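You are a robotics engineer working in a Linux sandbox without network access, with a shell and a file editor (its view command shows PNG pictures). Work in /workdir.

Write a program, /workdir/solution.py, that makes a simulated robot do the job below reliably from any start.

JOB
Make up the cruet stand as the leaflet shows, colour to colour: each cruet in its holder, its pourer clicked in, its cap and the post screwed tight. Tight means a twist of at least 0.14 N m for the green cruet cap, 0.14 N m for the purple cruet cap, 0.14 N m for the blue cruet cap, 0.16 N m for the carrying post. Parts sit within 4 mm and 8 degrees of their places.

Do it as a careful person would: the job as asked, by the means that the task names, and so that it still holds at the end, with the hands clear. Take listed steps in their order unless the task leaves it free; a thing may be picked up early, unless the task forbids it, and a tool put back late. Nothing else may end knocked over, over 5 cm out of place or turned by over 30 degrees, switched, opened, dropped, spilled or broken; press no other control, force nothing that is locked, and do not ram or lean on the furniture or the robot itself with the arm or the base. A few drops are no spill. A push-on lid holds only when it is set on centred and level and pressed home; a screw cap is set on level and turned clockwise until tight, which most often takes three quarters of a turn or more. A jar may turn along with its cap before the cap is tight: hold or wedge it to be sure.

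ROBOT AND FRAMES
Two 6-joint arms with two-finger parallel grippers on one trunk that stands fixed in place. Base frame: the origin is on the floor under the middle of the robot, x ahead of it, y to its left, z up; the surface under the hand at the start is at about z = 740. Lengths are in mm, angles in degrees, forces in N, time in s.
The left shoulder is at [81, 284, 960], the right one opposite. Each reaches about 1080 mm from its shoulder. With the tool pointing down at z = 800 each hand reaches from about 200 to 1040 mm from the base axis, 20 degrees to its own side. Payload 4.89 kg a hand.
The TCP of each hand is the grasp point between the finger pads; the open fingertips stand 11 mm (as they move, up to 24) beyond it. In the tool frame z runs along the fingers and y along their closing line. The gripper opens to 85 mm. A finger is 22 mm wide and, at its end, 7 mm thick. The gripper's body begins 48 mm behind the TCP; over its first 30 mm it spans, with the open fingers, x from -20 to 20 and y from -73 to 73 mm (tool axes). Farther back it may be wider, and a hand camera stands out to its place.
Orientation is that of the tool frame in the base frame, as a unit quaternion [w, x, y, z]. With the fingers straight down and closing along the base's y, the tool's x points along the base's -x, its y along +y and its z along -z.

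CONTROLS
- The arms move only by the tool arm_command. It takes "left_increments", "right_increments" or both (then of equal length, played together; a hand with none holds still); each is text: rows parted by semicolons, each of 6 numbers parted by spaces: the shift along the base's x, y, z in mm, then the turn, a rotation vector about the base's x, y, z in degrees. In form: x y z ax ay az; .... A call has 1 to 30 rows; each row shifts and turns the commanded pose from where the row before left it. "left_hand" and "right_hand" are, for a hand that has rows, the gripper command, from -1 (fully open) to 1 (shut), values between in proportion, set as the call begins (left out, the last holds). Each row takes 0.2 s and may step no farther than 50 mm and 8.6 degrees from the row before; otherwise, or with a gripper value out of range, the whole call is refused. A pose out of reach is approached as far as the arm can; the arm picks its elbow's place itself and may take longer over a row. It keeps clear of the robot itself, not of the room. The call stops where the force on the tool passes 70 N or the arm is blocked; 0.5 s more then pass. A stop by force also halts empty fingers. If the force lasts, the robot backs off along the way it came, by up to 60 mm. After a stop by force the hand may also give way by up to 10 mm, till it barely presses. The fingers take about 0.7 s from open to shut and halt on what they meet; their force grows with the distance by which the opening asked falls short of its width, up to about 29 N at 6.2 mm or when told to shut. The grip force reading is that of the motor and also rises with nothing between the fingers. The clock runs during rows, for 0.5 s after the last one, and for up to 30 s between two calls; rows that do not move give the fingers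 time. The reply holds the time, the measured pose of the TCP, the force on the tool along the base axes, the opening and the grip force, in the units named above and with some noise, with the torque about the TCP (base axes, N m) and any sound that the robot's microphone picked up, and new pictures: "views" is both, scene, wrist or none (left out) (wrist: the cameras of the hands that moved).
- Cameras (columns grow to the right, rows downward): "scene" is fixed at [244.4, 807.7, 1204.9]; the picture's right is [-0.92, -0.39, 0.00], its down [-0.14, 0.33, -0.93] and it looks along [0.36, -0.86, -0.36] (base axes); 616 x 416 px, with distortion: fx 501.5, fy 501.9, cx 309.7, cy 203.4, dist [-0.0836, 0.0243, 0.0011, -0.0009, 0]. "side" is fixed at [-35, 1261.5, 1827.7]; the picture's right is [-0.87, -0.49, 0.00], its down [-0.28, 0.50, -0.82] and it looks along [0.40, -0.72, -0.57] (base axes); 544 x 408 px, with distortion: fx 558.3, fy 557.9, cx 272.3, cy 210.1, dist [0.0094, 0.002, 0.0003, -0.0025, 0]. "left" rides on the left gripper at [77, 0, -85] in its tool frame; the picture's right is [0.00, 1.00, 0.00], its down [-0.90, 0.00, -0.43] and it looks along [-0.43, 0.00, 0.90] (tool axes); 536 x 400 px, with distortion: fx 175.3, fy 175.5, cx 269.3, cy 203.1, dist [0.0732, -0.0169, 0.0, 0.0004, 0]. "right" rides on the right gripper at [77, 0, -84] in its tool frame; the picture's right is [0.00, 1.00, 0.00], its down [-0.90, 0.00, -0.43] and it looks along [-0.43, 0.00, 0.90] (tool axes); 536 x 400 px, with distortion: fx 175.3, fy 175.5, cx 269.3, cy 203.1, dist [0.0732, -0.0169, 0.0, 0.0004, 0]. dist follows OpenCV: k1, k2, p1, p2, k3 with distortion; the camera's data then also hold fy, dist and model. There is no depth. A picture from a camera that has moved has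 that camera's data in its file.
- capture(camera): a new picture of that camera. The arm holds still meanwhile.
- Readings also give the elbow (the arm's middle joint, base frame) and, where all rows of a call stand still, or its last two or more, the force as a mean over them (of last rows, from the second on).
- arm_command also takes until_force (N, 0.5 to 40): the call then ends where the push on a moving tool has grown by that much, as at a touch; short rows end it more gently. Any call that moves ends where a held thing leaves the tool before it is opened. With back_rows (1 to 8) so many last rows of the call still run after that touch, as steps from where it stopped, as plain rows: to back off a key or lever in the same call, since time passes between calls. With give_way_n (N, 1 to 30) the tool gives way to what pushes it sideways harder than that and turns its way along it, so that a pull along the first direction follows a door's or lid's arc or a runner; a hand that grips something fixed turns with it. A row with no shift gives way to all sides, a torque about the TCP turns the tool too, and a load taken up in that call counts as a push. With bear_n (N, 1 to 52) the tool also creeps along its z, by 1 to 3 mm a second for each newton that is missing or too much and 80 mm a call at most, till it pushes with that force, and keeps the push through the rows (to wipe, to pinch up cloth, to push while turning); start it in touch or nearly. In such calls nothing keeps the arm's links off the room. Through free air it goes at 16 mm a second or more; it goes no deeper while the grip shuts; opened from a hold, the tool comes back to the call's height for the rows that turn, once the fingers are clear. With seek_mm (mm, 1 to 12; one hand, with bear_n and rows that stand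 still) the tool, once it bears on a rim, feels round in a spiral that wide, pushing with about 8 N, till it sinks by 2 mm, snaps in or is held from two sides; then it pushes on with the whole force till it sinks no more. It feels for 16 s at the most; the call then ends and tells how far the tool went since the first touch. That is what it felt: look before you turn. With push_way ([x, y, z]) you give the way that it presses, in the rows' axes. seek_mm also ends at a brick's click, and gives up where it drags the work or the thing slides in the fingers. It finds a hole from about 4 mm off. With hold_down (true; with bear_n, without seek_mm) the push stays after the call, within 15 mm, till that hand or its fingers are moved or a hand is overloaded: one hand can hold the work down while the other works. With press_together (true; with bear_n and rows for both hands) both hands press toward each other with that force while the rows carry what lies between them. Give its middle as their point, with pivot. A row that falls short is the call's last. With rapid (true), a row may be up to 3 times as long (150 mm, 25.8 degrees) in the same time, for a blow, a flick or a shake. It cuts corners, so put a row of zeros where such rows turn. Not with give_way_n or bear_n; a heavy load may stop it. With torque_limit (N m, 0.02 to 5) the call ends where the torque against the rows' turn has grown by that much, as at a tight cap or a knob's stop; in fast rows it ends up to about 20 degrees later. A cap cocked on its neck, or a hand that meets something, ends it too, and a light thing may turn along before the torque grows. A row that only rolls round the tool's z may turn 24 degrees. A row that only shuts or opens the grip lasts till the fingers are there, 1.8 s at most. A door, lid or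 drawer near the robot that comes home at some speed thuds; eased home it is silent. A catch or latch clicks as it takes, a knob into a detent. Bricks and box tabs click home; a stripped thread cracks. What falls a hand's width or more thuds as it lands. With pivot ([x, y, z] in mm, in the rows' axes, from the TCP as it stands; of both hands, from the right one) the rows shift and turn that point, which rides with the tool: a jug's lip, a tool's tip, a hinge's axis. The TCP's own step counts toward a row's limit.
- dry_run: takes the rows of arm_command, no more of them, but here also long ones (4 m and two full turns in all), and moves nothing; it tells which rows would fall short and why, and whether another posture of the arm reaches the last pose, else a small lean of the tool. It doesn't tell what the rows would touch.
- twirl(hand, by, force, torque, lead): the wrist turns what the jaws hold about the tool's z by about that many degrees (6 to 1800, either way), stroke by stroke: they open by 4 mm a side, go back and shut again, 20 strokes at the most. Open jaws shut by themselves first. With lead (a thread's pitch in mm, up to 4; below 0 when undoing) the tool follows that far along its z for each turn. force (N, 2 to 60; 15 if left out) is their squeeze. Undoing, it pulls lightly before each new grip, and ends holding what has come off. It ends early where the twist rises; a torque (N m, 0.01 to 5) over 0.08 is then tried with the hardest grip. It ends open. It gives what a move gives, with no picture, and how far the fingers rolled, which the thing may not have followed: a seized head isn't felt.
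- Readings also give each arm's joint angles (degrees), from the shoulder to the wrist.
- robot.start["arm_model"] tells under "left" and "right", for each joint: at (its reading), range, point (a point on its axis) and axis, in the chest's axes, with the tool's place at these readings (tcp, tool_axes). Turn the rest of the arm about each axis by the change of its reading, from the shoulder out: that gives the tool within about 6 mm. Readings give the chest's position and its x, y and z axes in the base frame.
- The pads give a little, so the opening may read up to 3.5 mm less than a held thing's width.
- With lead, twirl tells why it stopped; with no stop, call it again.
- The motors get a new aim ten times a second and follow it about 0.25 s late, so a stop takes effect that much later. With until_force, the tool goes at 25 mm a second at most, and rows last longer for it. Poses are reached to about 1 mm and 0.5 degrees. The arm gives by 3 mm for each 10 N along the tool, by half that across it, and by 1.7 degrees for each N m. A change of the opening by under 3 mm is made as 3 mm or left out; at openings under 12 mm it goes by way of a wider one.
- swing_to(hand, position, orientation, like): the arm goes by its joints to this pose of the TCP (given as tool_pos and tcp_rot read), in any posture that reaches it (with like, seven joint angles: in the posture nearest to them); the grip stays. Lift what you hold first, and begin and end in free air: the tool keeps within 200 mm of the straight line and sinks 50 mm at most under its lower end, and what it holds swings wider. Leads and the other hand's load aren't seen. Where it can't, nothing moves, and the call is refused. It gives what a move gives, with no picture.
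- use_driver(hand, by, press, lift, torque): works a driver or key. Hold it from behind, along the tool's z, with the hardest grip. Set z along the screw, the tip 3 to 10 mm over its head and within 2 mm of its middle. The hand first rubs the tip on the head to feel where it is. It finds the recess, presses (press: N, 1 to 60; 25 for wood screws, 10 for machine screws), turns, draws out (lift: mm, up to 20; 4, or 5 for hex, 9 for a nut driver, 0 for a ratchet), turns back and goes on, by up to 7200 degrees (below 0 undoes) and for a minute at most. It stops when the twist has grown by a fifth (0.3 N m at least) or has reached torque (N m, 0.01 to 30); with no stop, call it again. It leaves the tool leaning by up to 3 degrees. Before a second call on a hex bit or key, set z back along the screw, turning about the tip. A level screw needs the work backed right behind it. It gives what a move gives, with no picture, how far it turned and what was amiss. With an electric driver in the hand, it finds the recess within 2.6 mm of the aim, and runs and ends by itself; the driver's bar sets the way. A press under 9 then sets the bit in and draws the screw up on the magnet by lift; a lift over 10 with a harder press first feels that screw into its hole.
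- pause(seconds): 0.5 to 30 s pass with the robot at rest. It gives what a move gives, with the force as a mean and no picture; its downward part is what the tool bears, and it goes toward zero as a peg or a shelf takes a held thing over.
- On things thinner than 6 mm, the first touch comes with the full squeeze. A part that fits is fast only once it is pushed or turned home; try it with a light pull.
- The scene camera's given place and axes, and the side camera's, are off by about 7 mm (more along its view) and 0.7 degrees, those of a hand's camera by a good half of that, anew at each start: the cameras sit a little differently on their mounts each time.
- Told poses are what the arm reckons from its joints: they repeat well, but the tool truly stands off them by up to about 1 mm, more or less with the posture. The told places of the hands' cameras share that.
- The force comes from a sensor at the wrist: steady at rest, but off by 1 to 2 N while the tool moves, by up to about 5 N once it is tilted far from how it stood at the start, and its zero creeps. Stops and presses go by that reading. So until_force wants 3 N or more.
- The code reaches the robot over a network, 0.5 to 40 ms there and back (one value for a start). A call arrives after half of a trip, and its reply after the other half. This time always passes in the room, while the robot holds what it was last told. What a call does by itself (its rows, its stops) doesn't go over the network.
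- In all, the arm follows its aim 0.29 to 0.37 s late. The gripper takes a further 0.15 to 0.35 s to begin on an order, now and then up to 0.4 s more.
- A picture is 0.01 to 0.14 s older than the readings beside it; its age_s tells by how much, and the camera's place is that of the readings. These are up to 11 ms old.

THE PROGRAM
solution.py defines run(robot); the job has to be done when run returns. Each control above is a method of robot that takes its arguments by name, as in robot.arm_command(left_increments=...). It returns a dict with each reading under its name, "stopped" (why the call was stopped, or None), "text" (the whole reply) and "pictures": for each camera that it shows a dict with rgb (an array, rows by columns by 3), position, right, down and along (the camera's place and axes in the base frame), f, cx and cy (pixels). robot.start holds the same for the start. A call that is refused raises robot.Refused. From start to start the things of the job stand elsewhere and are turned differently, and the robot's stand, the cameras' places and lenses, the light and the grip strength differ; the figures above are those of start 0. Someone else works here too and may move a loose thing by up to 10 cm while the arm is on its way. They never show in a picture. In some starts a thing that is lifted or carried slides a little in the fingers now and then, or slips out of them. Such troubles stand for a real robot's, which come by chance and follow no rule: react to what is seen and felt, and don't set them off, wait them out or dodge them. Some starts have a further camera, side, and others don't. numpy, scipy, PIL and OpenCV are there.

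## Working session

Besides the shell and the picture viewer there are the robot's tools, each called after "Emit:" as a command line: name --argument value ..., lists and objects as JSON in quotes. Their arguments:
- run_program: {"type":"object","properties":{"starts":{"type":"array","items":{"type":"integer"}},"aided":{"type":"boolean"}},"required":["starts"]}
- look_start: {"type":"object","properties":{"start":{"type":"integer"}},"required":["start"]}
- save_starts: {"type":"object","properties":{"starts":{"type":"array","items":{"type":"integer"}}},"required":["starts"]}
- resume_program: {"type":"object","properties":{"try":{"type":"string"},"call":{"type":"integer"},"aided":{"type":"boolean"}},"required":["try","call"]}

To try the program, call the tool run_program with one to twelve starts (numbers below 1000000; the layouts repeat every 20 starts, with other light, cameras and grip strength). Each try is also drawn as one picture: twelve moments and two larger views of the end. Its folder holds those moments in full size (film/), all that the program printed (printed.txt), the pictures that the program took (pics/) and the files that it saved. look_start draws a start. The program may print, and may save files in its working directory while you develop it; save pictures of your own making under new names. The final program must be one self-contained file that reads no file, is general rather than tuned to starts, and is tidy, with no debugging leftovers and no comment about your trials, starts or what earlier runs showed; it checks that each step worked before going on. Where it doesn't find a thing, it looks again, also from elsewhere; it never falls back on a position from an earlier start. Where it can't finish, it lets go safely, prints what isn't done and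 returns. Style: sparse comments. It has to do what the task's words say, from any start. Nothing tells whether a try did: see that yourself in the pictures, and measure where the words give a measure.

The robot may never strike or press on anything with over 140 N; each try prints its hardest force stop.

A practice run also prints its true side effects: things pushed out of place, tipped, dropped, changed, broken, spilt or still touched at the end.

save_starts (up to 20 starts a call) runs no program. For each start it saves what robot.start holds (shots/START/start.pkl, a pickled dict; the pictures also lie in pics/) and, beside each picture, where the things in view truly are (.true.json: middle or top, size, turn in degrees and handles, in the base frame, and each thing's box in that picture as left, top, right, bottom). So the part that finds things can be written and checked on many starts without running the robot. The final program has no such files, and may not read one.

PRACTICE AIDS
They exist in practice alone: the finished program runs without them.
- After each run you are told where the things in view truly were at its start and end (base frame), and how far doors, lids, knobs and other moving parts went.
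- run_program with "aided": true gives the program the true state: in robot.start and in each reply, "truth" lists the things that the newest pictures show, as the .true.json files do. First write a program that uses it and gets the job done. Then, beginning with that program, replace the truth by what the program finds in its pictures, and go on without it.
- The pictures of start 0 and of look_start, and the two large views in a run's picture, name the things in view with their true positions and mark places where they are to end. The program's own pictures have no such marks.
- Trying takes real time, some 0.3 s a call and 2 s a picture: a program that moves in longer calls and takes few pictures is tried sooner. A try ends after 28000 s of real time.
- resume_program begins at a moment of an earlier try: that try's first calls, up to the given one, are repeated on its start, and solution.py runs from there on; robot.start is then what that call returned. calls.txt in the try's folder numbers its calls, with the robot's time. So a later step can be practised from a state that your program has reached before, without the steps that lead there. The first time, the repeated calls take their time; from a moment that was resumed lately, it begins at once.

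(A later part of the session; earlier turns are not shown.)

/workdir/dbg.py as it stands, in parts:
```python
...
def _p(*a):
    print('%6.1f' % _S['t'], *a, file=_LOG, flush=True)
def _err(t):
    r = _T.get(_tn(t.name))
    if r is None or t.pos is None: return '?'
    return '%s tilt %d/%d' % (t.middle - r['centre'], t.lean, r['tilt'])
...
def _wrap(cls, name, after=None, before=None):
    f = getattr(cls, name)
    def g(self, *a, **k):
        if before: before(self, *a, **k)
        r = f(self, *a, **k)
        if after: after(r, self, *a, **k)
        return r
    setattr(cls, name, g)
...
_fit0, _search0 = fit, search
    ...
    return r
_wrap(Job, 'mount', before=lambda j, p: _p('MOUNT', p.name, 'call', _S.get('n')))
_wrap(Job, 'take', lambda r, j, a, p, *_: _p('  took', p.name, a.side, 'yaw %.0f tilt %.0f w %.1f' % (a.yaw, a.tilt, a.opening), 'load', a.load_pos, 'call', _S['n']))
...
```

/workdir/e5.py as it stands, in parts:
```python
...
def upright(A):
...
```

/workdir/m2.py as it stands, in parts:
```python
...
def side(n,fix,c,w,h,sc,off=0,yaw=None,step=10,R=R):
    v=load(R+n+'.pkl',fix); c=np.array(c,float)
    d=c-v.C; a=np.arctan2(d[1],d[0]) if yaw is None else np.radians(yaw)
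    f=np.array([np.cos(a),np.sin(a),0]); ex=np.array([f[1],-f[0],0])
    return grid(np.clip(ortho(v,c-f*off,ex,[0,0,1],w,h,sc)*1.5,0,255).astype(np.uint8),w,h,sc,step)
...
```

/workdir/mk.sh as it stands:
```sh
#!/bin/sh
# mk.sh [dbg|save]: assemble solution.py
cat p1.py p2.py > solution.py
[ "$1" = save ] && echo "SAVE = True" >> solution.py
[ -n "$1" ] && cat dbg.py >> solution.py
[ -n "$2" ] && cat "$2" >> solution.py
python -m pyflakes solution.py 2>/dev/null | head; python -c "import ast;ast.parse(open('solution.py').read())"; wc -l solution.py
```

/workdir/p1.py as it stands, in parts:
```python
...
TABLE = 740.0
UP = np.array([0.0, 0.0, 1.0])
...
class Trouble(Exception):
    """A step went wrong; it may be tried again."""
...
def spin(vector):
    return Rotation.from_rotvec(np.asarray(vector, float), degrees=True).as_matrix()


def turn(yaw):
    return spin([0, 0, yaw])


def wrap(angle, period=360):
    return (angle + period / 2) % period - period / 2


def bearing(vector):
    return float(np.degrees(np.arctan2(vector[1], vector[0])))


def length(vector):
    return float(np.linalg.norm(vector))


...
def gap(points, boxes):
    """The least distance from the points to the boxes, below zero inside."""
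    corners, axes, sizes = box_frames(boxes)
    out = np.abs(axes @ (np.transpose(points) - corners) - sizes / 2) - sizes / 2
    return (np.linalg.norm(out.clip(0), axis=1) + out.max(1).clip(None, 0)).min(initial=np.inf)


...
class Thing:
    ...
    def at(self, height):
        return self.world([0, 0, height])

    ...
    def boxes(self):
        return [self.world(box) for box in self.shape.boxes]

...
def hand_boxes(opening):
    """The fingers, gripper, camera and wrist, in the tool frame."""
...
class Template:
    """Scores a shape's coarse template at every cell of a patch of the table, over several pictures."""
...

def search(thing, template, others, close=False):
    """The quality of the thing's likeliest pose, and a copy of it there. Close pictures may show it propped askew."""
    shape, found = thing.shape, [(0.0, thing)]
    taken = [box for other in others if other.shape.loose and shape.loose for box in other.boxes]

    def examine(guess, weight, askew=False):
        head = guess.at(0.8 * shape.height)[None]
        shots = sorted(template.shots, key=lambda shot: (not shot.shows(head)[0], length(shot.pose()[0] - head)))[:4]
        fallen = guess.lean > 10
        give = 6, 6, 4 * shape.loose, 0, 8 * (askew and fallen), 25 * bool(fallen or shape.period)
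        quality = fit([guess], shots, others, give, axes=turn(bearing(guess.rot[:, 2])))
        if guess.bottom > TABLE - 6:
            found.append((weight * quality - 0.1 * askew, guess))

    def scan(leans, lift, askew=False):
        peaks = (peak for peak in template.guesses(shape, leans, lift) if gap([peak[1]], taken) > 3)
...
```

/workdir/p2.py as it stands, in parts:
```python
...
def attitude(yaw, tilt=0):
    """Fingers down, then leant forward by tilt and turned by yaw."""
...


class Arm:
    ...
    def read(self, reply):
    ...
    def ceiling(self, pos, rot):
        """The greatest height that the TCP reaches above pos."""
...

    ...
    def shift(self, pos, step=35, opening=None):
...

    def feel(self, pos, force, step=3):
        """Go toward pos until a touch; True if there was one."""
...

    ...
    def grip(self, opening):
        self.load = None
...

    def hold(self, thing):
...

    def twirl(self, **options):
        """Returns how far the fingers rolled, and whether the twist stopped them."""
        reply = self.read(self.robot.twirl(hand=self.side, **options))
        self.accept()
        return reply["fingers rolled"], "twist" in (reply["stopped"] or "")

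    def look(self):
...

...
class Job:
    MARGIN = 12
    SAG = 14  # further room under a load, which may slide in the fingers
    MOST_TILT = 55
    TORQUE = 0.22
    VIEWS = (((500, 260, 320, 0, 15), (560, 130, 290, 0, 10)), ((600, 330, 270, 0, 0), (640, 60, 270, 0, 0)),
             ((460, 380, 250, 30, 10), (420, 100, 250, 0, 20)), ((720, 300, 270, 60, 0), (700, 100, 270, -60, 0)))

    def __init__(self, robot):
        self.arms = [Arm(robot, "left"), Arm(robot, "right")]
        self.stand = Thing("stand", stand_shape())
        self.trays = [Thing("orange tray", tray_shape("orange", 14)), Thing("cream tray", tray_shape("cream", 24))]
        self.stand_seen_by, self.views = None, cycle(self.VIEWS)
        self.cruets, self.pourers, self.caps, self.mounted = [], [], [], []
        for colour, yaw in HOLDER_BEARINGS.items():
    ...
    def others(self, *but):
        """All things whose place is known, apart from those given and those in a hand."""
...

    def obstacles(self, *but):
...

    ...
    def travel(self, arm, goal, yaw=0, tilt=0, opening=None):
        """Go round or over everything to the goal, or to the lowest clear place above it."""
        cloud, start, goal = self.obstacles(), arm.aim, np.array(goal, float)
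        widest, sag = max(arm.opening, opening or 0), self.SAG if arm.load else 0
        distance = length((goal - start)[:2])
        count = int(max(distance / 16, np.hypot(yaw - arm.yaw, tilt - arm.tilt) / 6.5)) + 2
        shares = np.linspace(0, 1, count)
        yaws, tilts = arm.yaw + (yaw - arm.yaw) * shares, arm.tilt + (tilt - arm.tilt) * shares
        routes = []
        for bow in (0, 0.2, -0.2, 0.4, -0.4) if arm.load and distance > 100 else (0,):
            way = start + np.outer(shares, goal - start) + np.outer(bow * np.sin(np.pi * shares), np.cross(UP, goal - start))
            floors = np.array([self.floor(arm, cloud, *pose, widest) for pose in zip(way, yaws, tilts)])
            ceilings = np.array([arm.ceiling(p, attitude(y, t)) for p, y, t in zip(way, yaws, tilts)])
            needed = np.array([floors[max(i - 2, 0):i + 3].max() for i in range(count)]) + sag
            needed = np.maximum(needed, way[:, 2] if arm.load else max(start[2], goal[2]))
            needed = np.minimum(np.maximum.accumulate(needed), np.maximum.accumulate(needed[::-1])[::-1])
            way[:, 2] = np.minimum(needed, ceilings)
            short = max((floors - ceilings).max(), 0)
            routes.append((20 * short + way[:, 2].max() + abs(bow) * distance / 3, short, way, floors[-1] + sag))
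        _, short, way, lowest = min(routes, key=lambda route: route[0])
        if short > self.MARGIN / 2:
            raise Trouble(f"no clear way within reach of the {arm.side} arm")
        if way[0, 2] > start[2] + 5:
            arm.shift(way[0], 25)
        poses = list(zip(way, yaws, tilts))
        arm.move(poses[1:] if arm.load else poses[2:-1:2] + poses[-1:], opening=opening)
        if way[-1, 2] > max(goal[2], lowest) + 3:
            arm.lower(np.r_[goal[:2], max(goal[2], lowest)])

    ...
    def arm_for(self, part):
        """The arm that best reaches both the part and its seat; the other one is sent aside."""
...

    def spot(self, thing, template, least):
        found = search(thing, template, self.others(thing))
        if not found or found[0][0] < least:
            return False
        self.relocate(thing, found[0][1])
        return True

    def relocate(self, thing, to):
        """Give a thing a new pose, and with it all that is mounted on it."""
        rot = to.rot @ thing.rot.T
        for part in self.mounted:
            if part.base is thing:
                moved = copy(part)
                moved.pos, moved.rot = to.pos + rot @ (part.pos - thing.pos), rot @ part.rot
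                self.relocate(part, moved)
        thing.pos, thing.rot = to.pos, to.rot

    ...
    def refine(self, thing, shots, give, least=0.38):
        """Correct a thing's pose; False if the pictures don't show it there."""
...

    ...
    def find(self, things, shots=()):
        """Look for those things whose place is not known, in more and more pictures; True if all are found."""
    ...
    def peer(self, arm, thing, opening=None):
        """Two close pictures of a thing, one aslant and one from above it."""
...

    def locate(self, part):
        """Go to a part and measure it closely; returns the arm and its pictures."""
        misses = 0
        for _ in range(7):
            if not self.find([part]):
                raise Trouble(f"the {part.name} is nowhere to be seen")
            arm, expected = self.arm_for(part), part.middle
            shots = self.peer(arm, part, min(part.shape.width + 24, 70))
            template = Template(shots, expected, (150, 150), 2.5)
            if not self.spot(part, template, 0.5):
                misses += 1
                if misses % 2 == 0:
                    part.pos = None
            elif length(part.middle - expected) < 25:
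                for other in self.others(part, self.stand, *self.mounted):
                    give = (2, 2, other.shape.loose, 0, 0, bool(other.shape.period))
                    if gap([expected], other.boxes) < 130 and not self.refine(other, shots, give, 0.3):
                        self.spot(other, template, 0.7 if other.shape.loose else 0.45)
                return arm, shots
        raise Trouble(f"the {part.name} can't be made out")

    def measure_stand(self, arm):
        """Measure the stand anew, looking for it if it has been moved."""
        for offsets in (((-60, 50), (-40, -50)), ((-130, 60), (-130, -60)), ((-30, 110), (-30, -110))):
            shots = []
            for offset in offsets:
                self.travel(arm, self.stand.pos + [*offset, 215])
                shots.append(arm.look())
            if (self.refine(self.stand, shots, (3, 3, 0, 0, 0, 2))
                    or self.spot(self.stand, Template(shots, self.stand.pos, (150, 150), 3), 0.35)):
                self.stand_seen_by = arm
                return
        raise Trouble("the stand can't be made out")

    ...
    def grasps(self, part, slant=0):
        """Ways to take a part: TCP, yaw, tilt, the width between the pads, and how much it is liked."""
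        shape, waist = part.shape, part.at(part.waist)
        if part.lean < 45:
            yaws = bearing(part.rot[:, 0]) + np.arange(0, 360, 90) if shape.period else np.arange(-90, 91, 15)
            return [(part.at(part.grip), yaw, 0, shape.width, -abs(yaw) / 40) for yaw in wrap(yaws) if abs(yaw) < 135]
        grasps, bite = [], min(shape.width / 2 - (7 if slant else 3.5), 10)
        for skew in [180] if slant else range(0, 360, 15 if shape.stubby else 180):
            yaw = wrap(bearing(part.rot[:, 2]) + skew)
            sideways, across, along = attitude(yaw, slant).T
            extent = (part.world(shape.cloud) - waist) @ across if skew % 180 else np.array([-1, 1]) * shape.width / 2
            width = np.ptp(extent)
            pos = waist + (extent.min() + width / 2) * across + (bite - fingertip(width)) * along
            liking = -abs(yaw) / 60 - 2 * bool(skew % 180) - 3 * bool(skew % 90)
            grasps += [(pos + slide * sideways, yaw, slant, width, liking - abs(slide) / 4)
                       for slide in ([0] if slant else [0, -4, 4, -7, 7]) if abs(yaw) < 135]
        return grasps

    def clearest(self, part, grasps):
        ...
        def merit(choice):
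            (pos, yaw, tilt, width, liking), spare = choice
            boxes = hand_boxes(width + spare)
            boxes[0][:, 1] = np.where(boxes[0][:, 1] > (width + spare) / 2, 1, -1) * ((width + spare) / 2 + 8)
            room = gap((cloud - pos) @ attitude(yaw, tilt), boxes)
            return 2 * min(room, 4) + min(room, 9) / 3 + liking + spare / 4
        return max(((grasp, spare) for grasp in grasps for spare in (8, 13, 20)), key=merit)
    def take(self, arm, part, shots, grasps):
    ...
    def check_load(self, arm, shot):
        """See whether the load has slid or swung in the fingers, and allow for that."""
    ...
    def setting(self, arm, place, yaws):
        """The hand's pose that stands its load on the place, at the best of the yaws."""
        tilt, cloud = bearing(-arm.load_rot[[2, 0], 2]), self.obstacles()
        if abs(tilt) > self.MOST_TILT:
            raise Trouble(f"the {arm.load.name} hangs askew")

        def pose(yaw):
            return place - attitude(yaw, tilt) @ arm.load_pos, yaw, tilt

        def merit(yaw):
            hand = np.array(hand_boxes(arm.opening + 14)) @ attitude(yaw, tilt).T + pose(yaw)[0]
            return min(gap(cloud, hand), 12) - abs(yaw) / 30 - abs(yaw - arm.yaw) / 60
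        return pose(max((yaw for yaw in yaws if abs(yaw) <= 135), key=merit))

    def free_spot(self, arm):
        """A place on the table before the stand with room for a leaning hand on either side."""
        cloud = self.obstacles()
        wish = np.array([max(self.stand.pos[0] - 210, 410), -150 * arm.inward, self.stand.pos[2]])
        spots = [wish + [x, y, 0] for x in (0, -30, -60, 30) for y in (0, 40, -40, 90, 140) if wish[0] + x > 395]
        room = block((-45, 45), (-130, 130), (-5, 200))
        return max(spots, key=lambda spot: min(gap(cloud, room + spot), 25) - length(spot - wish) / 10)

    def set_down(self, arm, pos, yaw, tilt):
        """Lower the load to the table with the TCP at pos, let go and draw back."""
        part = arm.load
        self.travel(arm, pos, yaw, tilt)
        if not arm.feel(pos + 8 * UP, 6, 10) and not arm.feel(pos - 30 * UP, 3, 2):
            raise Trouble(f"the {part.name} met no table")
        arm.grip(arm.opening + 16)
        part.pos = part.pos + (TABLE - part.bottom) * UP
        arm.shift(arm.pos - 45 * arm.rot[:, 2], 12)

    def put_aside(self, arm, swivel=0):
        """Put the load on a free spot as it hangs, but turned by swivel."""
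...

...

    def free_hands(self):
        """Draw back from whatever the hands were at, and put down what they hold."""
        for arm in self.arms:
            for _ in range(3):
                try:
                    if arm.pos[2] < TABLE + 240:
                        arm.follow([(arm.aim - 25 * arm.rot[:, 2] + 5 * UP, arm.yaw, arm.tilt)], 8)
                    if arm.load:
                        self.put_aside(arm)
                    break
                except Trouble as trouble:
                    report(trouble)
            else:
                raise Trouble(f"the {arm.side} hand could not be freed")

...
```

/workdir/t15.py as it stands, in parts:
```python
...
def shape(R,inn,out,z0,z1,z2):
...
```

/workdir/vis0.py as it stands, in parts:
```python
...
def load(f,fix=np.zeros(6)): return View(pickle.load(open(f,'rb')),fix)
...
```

View /workdir/v/a.png

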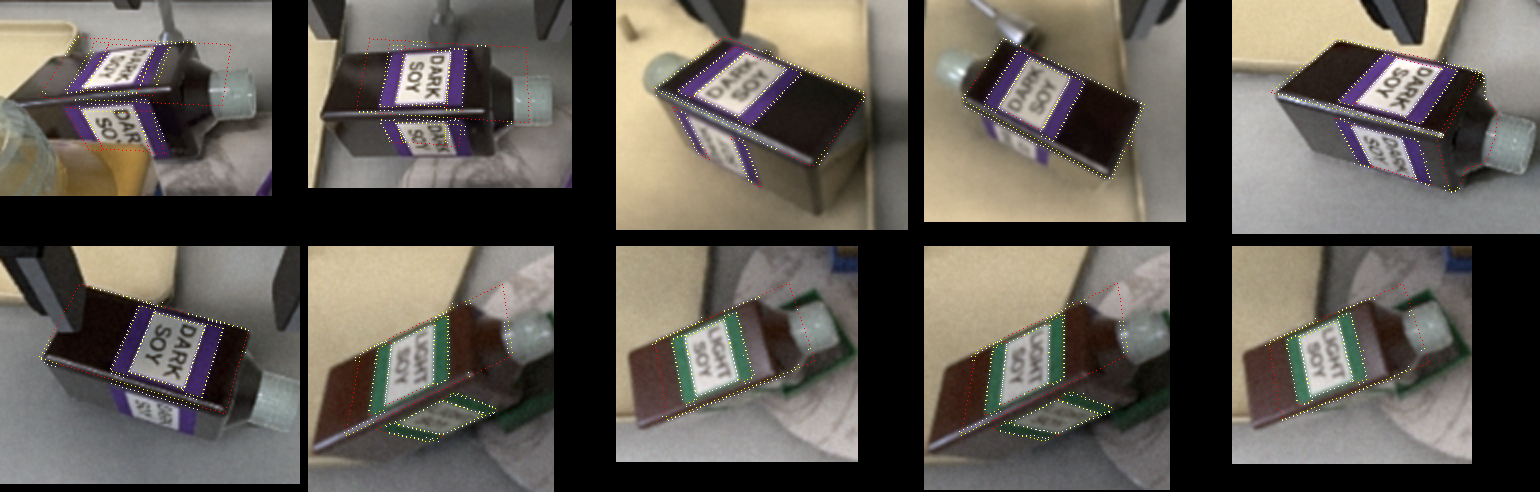

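```bash
cd /workdir && python - <<'E'
s=open('p2.py').read()
def rep(a,b):
    global s
    assert s.count(a)==1,(s.count(a),a); s=s.replace(a,b)
def cut(a,b,new):
    global s
    i=s.index(a); j=s.index(b,i); s=s[:i]+new+s[j:]
cut("    def spot(self","    def relocate",'''    def spot(self, thing, template, least, close=False):
        quality, guess = search(thing, template, self.others(thing), close)
        if quality > least:
            self.relocate(thing, guess)
        return quality > least

''')
rep('''        for bow in (0, 0.2, -0.2, 0.4, -0.4) if arm.load and distance > 100 else (0,):
            way = start + np.outer(shares, goal - start) + np.outer(bow * np.sin(np.pi * shares), np.cross(UP, goal - start))
''','''        for bow in self.BOWS if arm.load and distance > 100 else (0,):
            way = start + np.c_[shares, bow * np.sin(np.pi * shares)] @ [goal - start, np.cross(UP, goal - start)]
''')
rep('''    TORQUE = 0.22
''','''    TORQUE = 0.22
    BOWS = (0, 0.1, -0.1, 0.2, -0.2, 0.35, -0.35, 0.5, -0.5)  # how far a way may curve aside, for its length
''')
cut("    def locate(self","    def measure_stand",'''    def locate(self, part):
        """Go to a part and measure it closely; returns the arm and its pictures."""
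        misses = 0
        for _ in range(7):
            if not self.find([part]):
                raise Trouble(f"the {part.name} is nowhere to be seen")
            arm, expected, axis = self.arm_for(part), part.middle, part.rot[:, 2]
            if self.stand_seen_by is not arm:
                self.measure_stand(arm)
            shots = self.peer(arm, part, min(part.shape.width + 24, 70))
            template = Template(shots, expected, (150, 150), 2.5)
            if not self.spot(part, template, 0.45, close=True):
                misses += 1
                if misses % 2 == 0:
                    part.pos = None
                continue
            if part in self.caps and mouth_up(part, shots) > 0.05 * axis @ part.rot[:, 2]:
                part.pos, part.rot = part.at(part.shape.height), part.rot @ spin([0, 180, 0])
            if length(part.middle - expected) < 25:
                self.check_neighbours(part, template)
                return arm, shots
        raise Trouble(f"the {part.name} can't be made out")

    def check_neighbours(self, part, template):
        for other in self.others(part, self.stand, *self.mounted):
            give = (2, 2, other.shape.loose, 0, 0, bool(other.shape.period))
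            if gap([part.middle], other.boxes) < 130 and not self.refine(other, template.shots, give, 0.3):
                self.spot(other, template, 0.7 if other.shape.loose else 0.45)

''')
cut("        if part.lean < 45:\n            yaws","        grasps, bite",'''        if part.lean < 45:
            if part.lean > 8:
                yaws = bearing(part.rot[:, 2]) + np.array([0, 180])
            else:
                yaws = bearing(part.rot[:, 0]) + np.arange(0, 360, 90) if shape.period else np.arange(-90, 91, 15)
            return [(part.at(part.grip), yaw, 0, shape.width, -abs(yaw) / 40) for yaw in wrap(yaws) if abs(yaw) < 135]
''')
cut("            boxes = hand_boxes(width + spare)\n","            return 2 * min(room",'''            boxes = hand_boxes(width + spare)
            boxes[0][[0, 1, 4, 5], 1] *= -1
            room = gap((cloud - pos) @ attitude(yaw, tilt), boxes)
''')
cut("    def set_down(self","    def free_hands",'''    def put_aside(self, arm, swivel=0, swing=0):
        """Turn and lean the hand by these angles, lower its load onto a free spot, let go and draw back."""
        part, yaw, tilt = arm.load, arm.yaw + swivel, arm.tilt + swing
        points = (part.shape.cloud @ arm.load_rot.T + arm.load_pos) @ attitude(yaw, tilt).T
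        waist = attitude(yaw, tilt) @ (arm.load_pos + arm.load_rot[:, 2] * part.waist)
        pos = self.free_spot(arm) - [*waist[:2], points[:, 2].min()]
        self.travel(arm, pos, yaw, tilt)
        if not arm.feel(pos + 8 * UP, 6, 10) and not arm.feel(pos - 30 * UP, 3, 2):
            raise Trouble(f"the {part.name} met no table")
        arm.grip(arm.opening + 16)
        part.pos = part.pos + (TABLE - part.bottom) * UP
        arm.shift(arm.pos - 45 * arm.rot[:, 2], 12)

    def stand_up(self, arm, part, shots):
        """One step toward standing a fallen part up: lay it out on a free spot, or from there swing it upward."""
        heading = -90 * arm.inward
        if part.lean > 160:
            part.pos, part.rot = part.middle + part.shape.height / 2 * UP, turn(heading) @ spin([0, 179, 0])
        askew = wrap(heading - bearing(part.rot[:, 2]))
        if abs(askew) > 30 or length((part.at(part.waist) - self.free_spot(arm, part))[:2]) > 45:
            grasps = [(*grasp, liking - 6 * (abs(wrap(grasp[1] + askew)) > 135)) for *grasp, liking in self.grasps(part)]
            self.take(arm, part, shots, grasps)
            self.put_aside(arm, np.clip(wrap(arm.yaw + askew), -135, 135) - arm.yaw)
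        else:
            self.take(arm, part, shots, self.grasps(part, 40))
            arm.shift(arm.aim + (part.waist + 25) * UP, 15)
            self.check_load(arm, arm.look())
            self.put_aside(arm, -heading - arm.yaw, max(arm.upright_tilt(), -self.MOST_TILT) - arm.tilt)

''')
rep('''    def free_spot(self, arm):
        """A place on the table before the stand with room for a leaning hand on either side."""
        cloud = self.obstacles()
''','''    def free_spot(self, arm, *but):
        """A place on the table before the stand with room for a leaning hand on either side."""
        cloud = self.obstacles(*but)
''')
rep('''        tilt, cloud = bearing(-arm.load_rot[[2, 0], 2]), self.obstacles()
''','''        tilt, cloud = arm.upright_tilt(), self.obstacles()
''')
rep('''    def twirl(self, **options):''','''    def upright_tilt(self):
        """The hand's tilt at which its load is upright."""
        return bearing(-self.load_rot[[2, 0], 2])

    def twirl(self, **options):''')
open('p2.py','w').write(s)
s=open('dbg.py').read()
cut("def search(thing","_wrap(Job, 'mount'",'''def search(thing, template, others, close=False):
    _S['in'] = 1; t0 = _tm.process_time(); r = _search0(thing, template, others, close); _S['in'] = 0
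    _p('    search', thing.name, [s.n for s in template.shots], 'q %.2f' % r[0], 'err', _err(r[1]), 'cpu %.1f' % (_tm.process_time() - t0))
    return r
_mouth0 = mouth_up
def mouth_up(cap, shots):
    r = _mouth0(cap, shots); _p('    mouth', cap.name, '%.2f' % r); return r
''')
open('dbg.py','w').write(s)
E
./mk.sh save; cat > t28.py <<'E'
# offline planning test on saved world states
import pickle,glob,sys,re,time,numpy as np
exec(open('p1.py').read()+open('p2.py').read())
np.set_printoptions(precision=0,suppress=True,linewidth=200)
class R: start=pickle.load(open('shots/164/start.pkl','rb'))
def fake(self,rows,opening=None,**o):
    self.pos,self.rot=self.aim,self.aim_rot
    if opening is not None: self.opening=opening
    self.top=max(self.top,self.pos[2]); self.margin=min(self.margin,self.ceiling(self.pos,self.rot)-self.pos[2])
    if self.load: self.load.pos, self.load.rot = self.pos + self.rot @ self.load_pos, self.rot @ self.load_rot
    return 'until_force' not in o or True
Arm.play=fake
def state(run,n):
    d=pickle.load(open(f'{run}/s{n:03d}.pkl','rb')); j=Job(R); N={t.name:t for t in [j.stand,*j.parts,*j.trays]}
    for k,(p,r) in d['world'].items(): N[k].pos,N[k].rot=p,r
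    a=j.arms[d['side']=='right']; a.pos,a.rot,a.opening=d['hand']; a.yaw=wrap(bearing(a.rot[:,1])-90); ahead,_,up=a.rot[:,2]@turn(a.yaw); a.aim,a.aim_rot,a.tilt=a.pos,a.rot,bearing([-up,ahead]); a.top=0; a.margin=999
    return j,a,N,d
if __name__=='__main__':
  seen=set()
  for run in sorted(glob.glob('runs/01[1246]_*'))[::-1]:
    lay=int(run.split('start')[1])%20
    if lay in seen: continue
    L=open(run+'/log.txt').read(); out='%2d'%lay; ok=False
    for m in re.finditer(r'fit-held (.*?) \[(\d+)\].*\n.*took .* tilt 0 w',L):
        j,a,N,d=state(run,int(m.group(2))); p=N[m.group(1)]
        if p.lean>45: continue
        a.hold(p); t0=time.process_time()
        holder = bearing(p.base.rot[:, 0]) + p.yaw
        yaws = wrap(holder + np.arange(0, 360, 90)) if p.shape.period else [a.yaw, *range(-90, 91, 30)]
        try:
            pos,yaw,tilt=j.setting(a,p.place+p.proud*UP,yaws); j.travel(a,pos,yaw,tilt)
            if a.margin<25 or p.name=='post': out+=' | %s %s top %d margin %d cpu %.1f'%(p.name,a.side[0],a.top,a.margin,time.process_time()-t0)
        except Trouble as t: out+=' | %s FAIL'%p.name
        ok|=p.name=='post'
    if ok: seen.add(lay); print(out,flush=True)
E
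OMP_NUM_THREADS=1 timeout 500 python t28.py | sort -n
```

```text
1313 solution.py
 0 | post l top 1047 margin 253 cpu 0.2
 1 | post l top 1045 margin 231 cpu 0.2
 2 | post l top 1045 margin 210 cpu 0.2
 3 | post l top 1045 margin 244 cpu 0.2
 4 | post l top 1046 margin 27 cpu 0.2 | post l top 1047 margin 15 cpu 0.2
 5 | post l top 1044 margin 85 cpu 0.2
 6 | post l top 1045 margin 219 cpu 0.2
 7 | post l top 1045 margin 208 cpu 0.2
 8 | post l top 1045 margin 46 cpu 0.2
 9 | post l top 1045 margin 121 cpu 0.2
10 | post l top 1075 margin 76 cpu 0.2
11 | post l top 1045 margin 115 cpu 0.2
12 | post l top 1044 margin 218 cpu 0.2
13 | post l top 1045 margin 58 cpu 0.2
14 | post l top 1045 margin 177 cpu 0.2
15 | post l top 1045 margin 268 cpu 0.2
16 | post l top 1046 margin 161 cpu 0.2
17 | post l top 1046 margin 198 cpu 0.2
18 | post l top 1045 margin 248 cpu 0.2
19 | post l top 1044 margin 179 cpu 0.2
```

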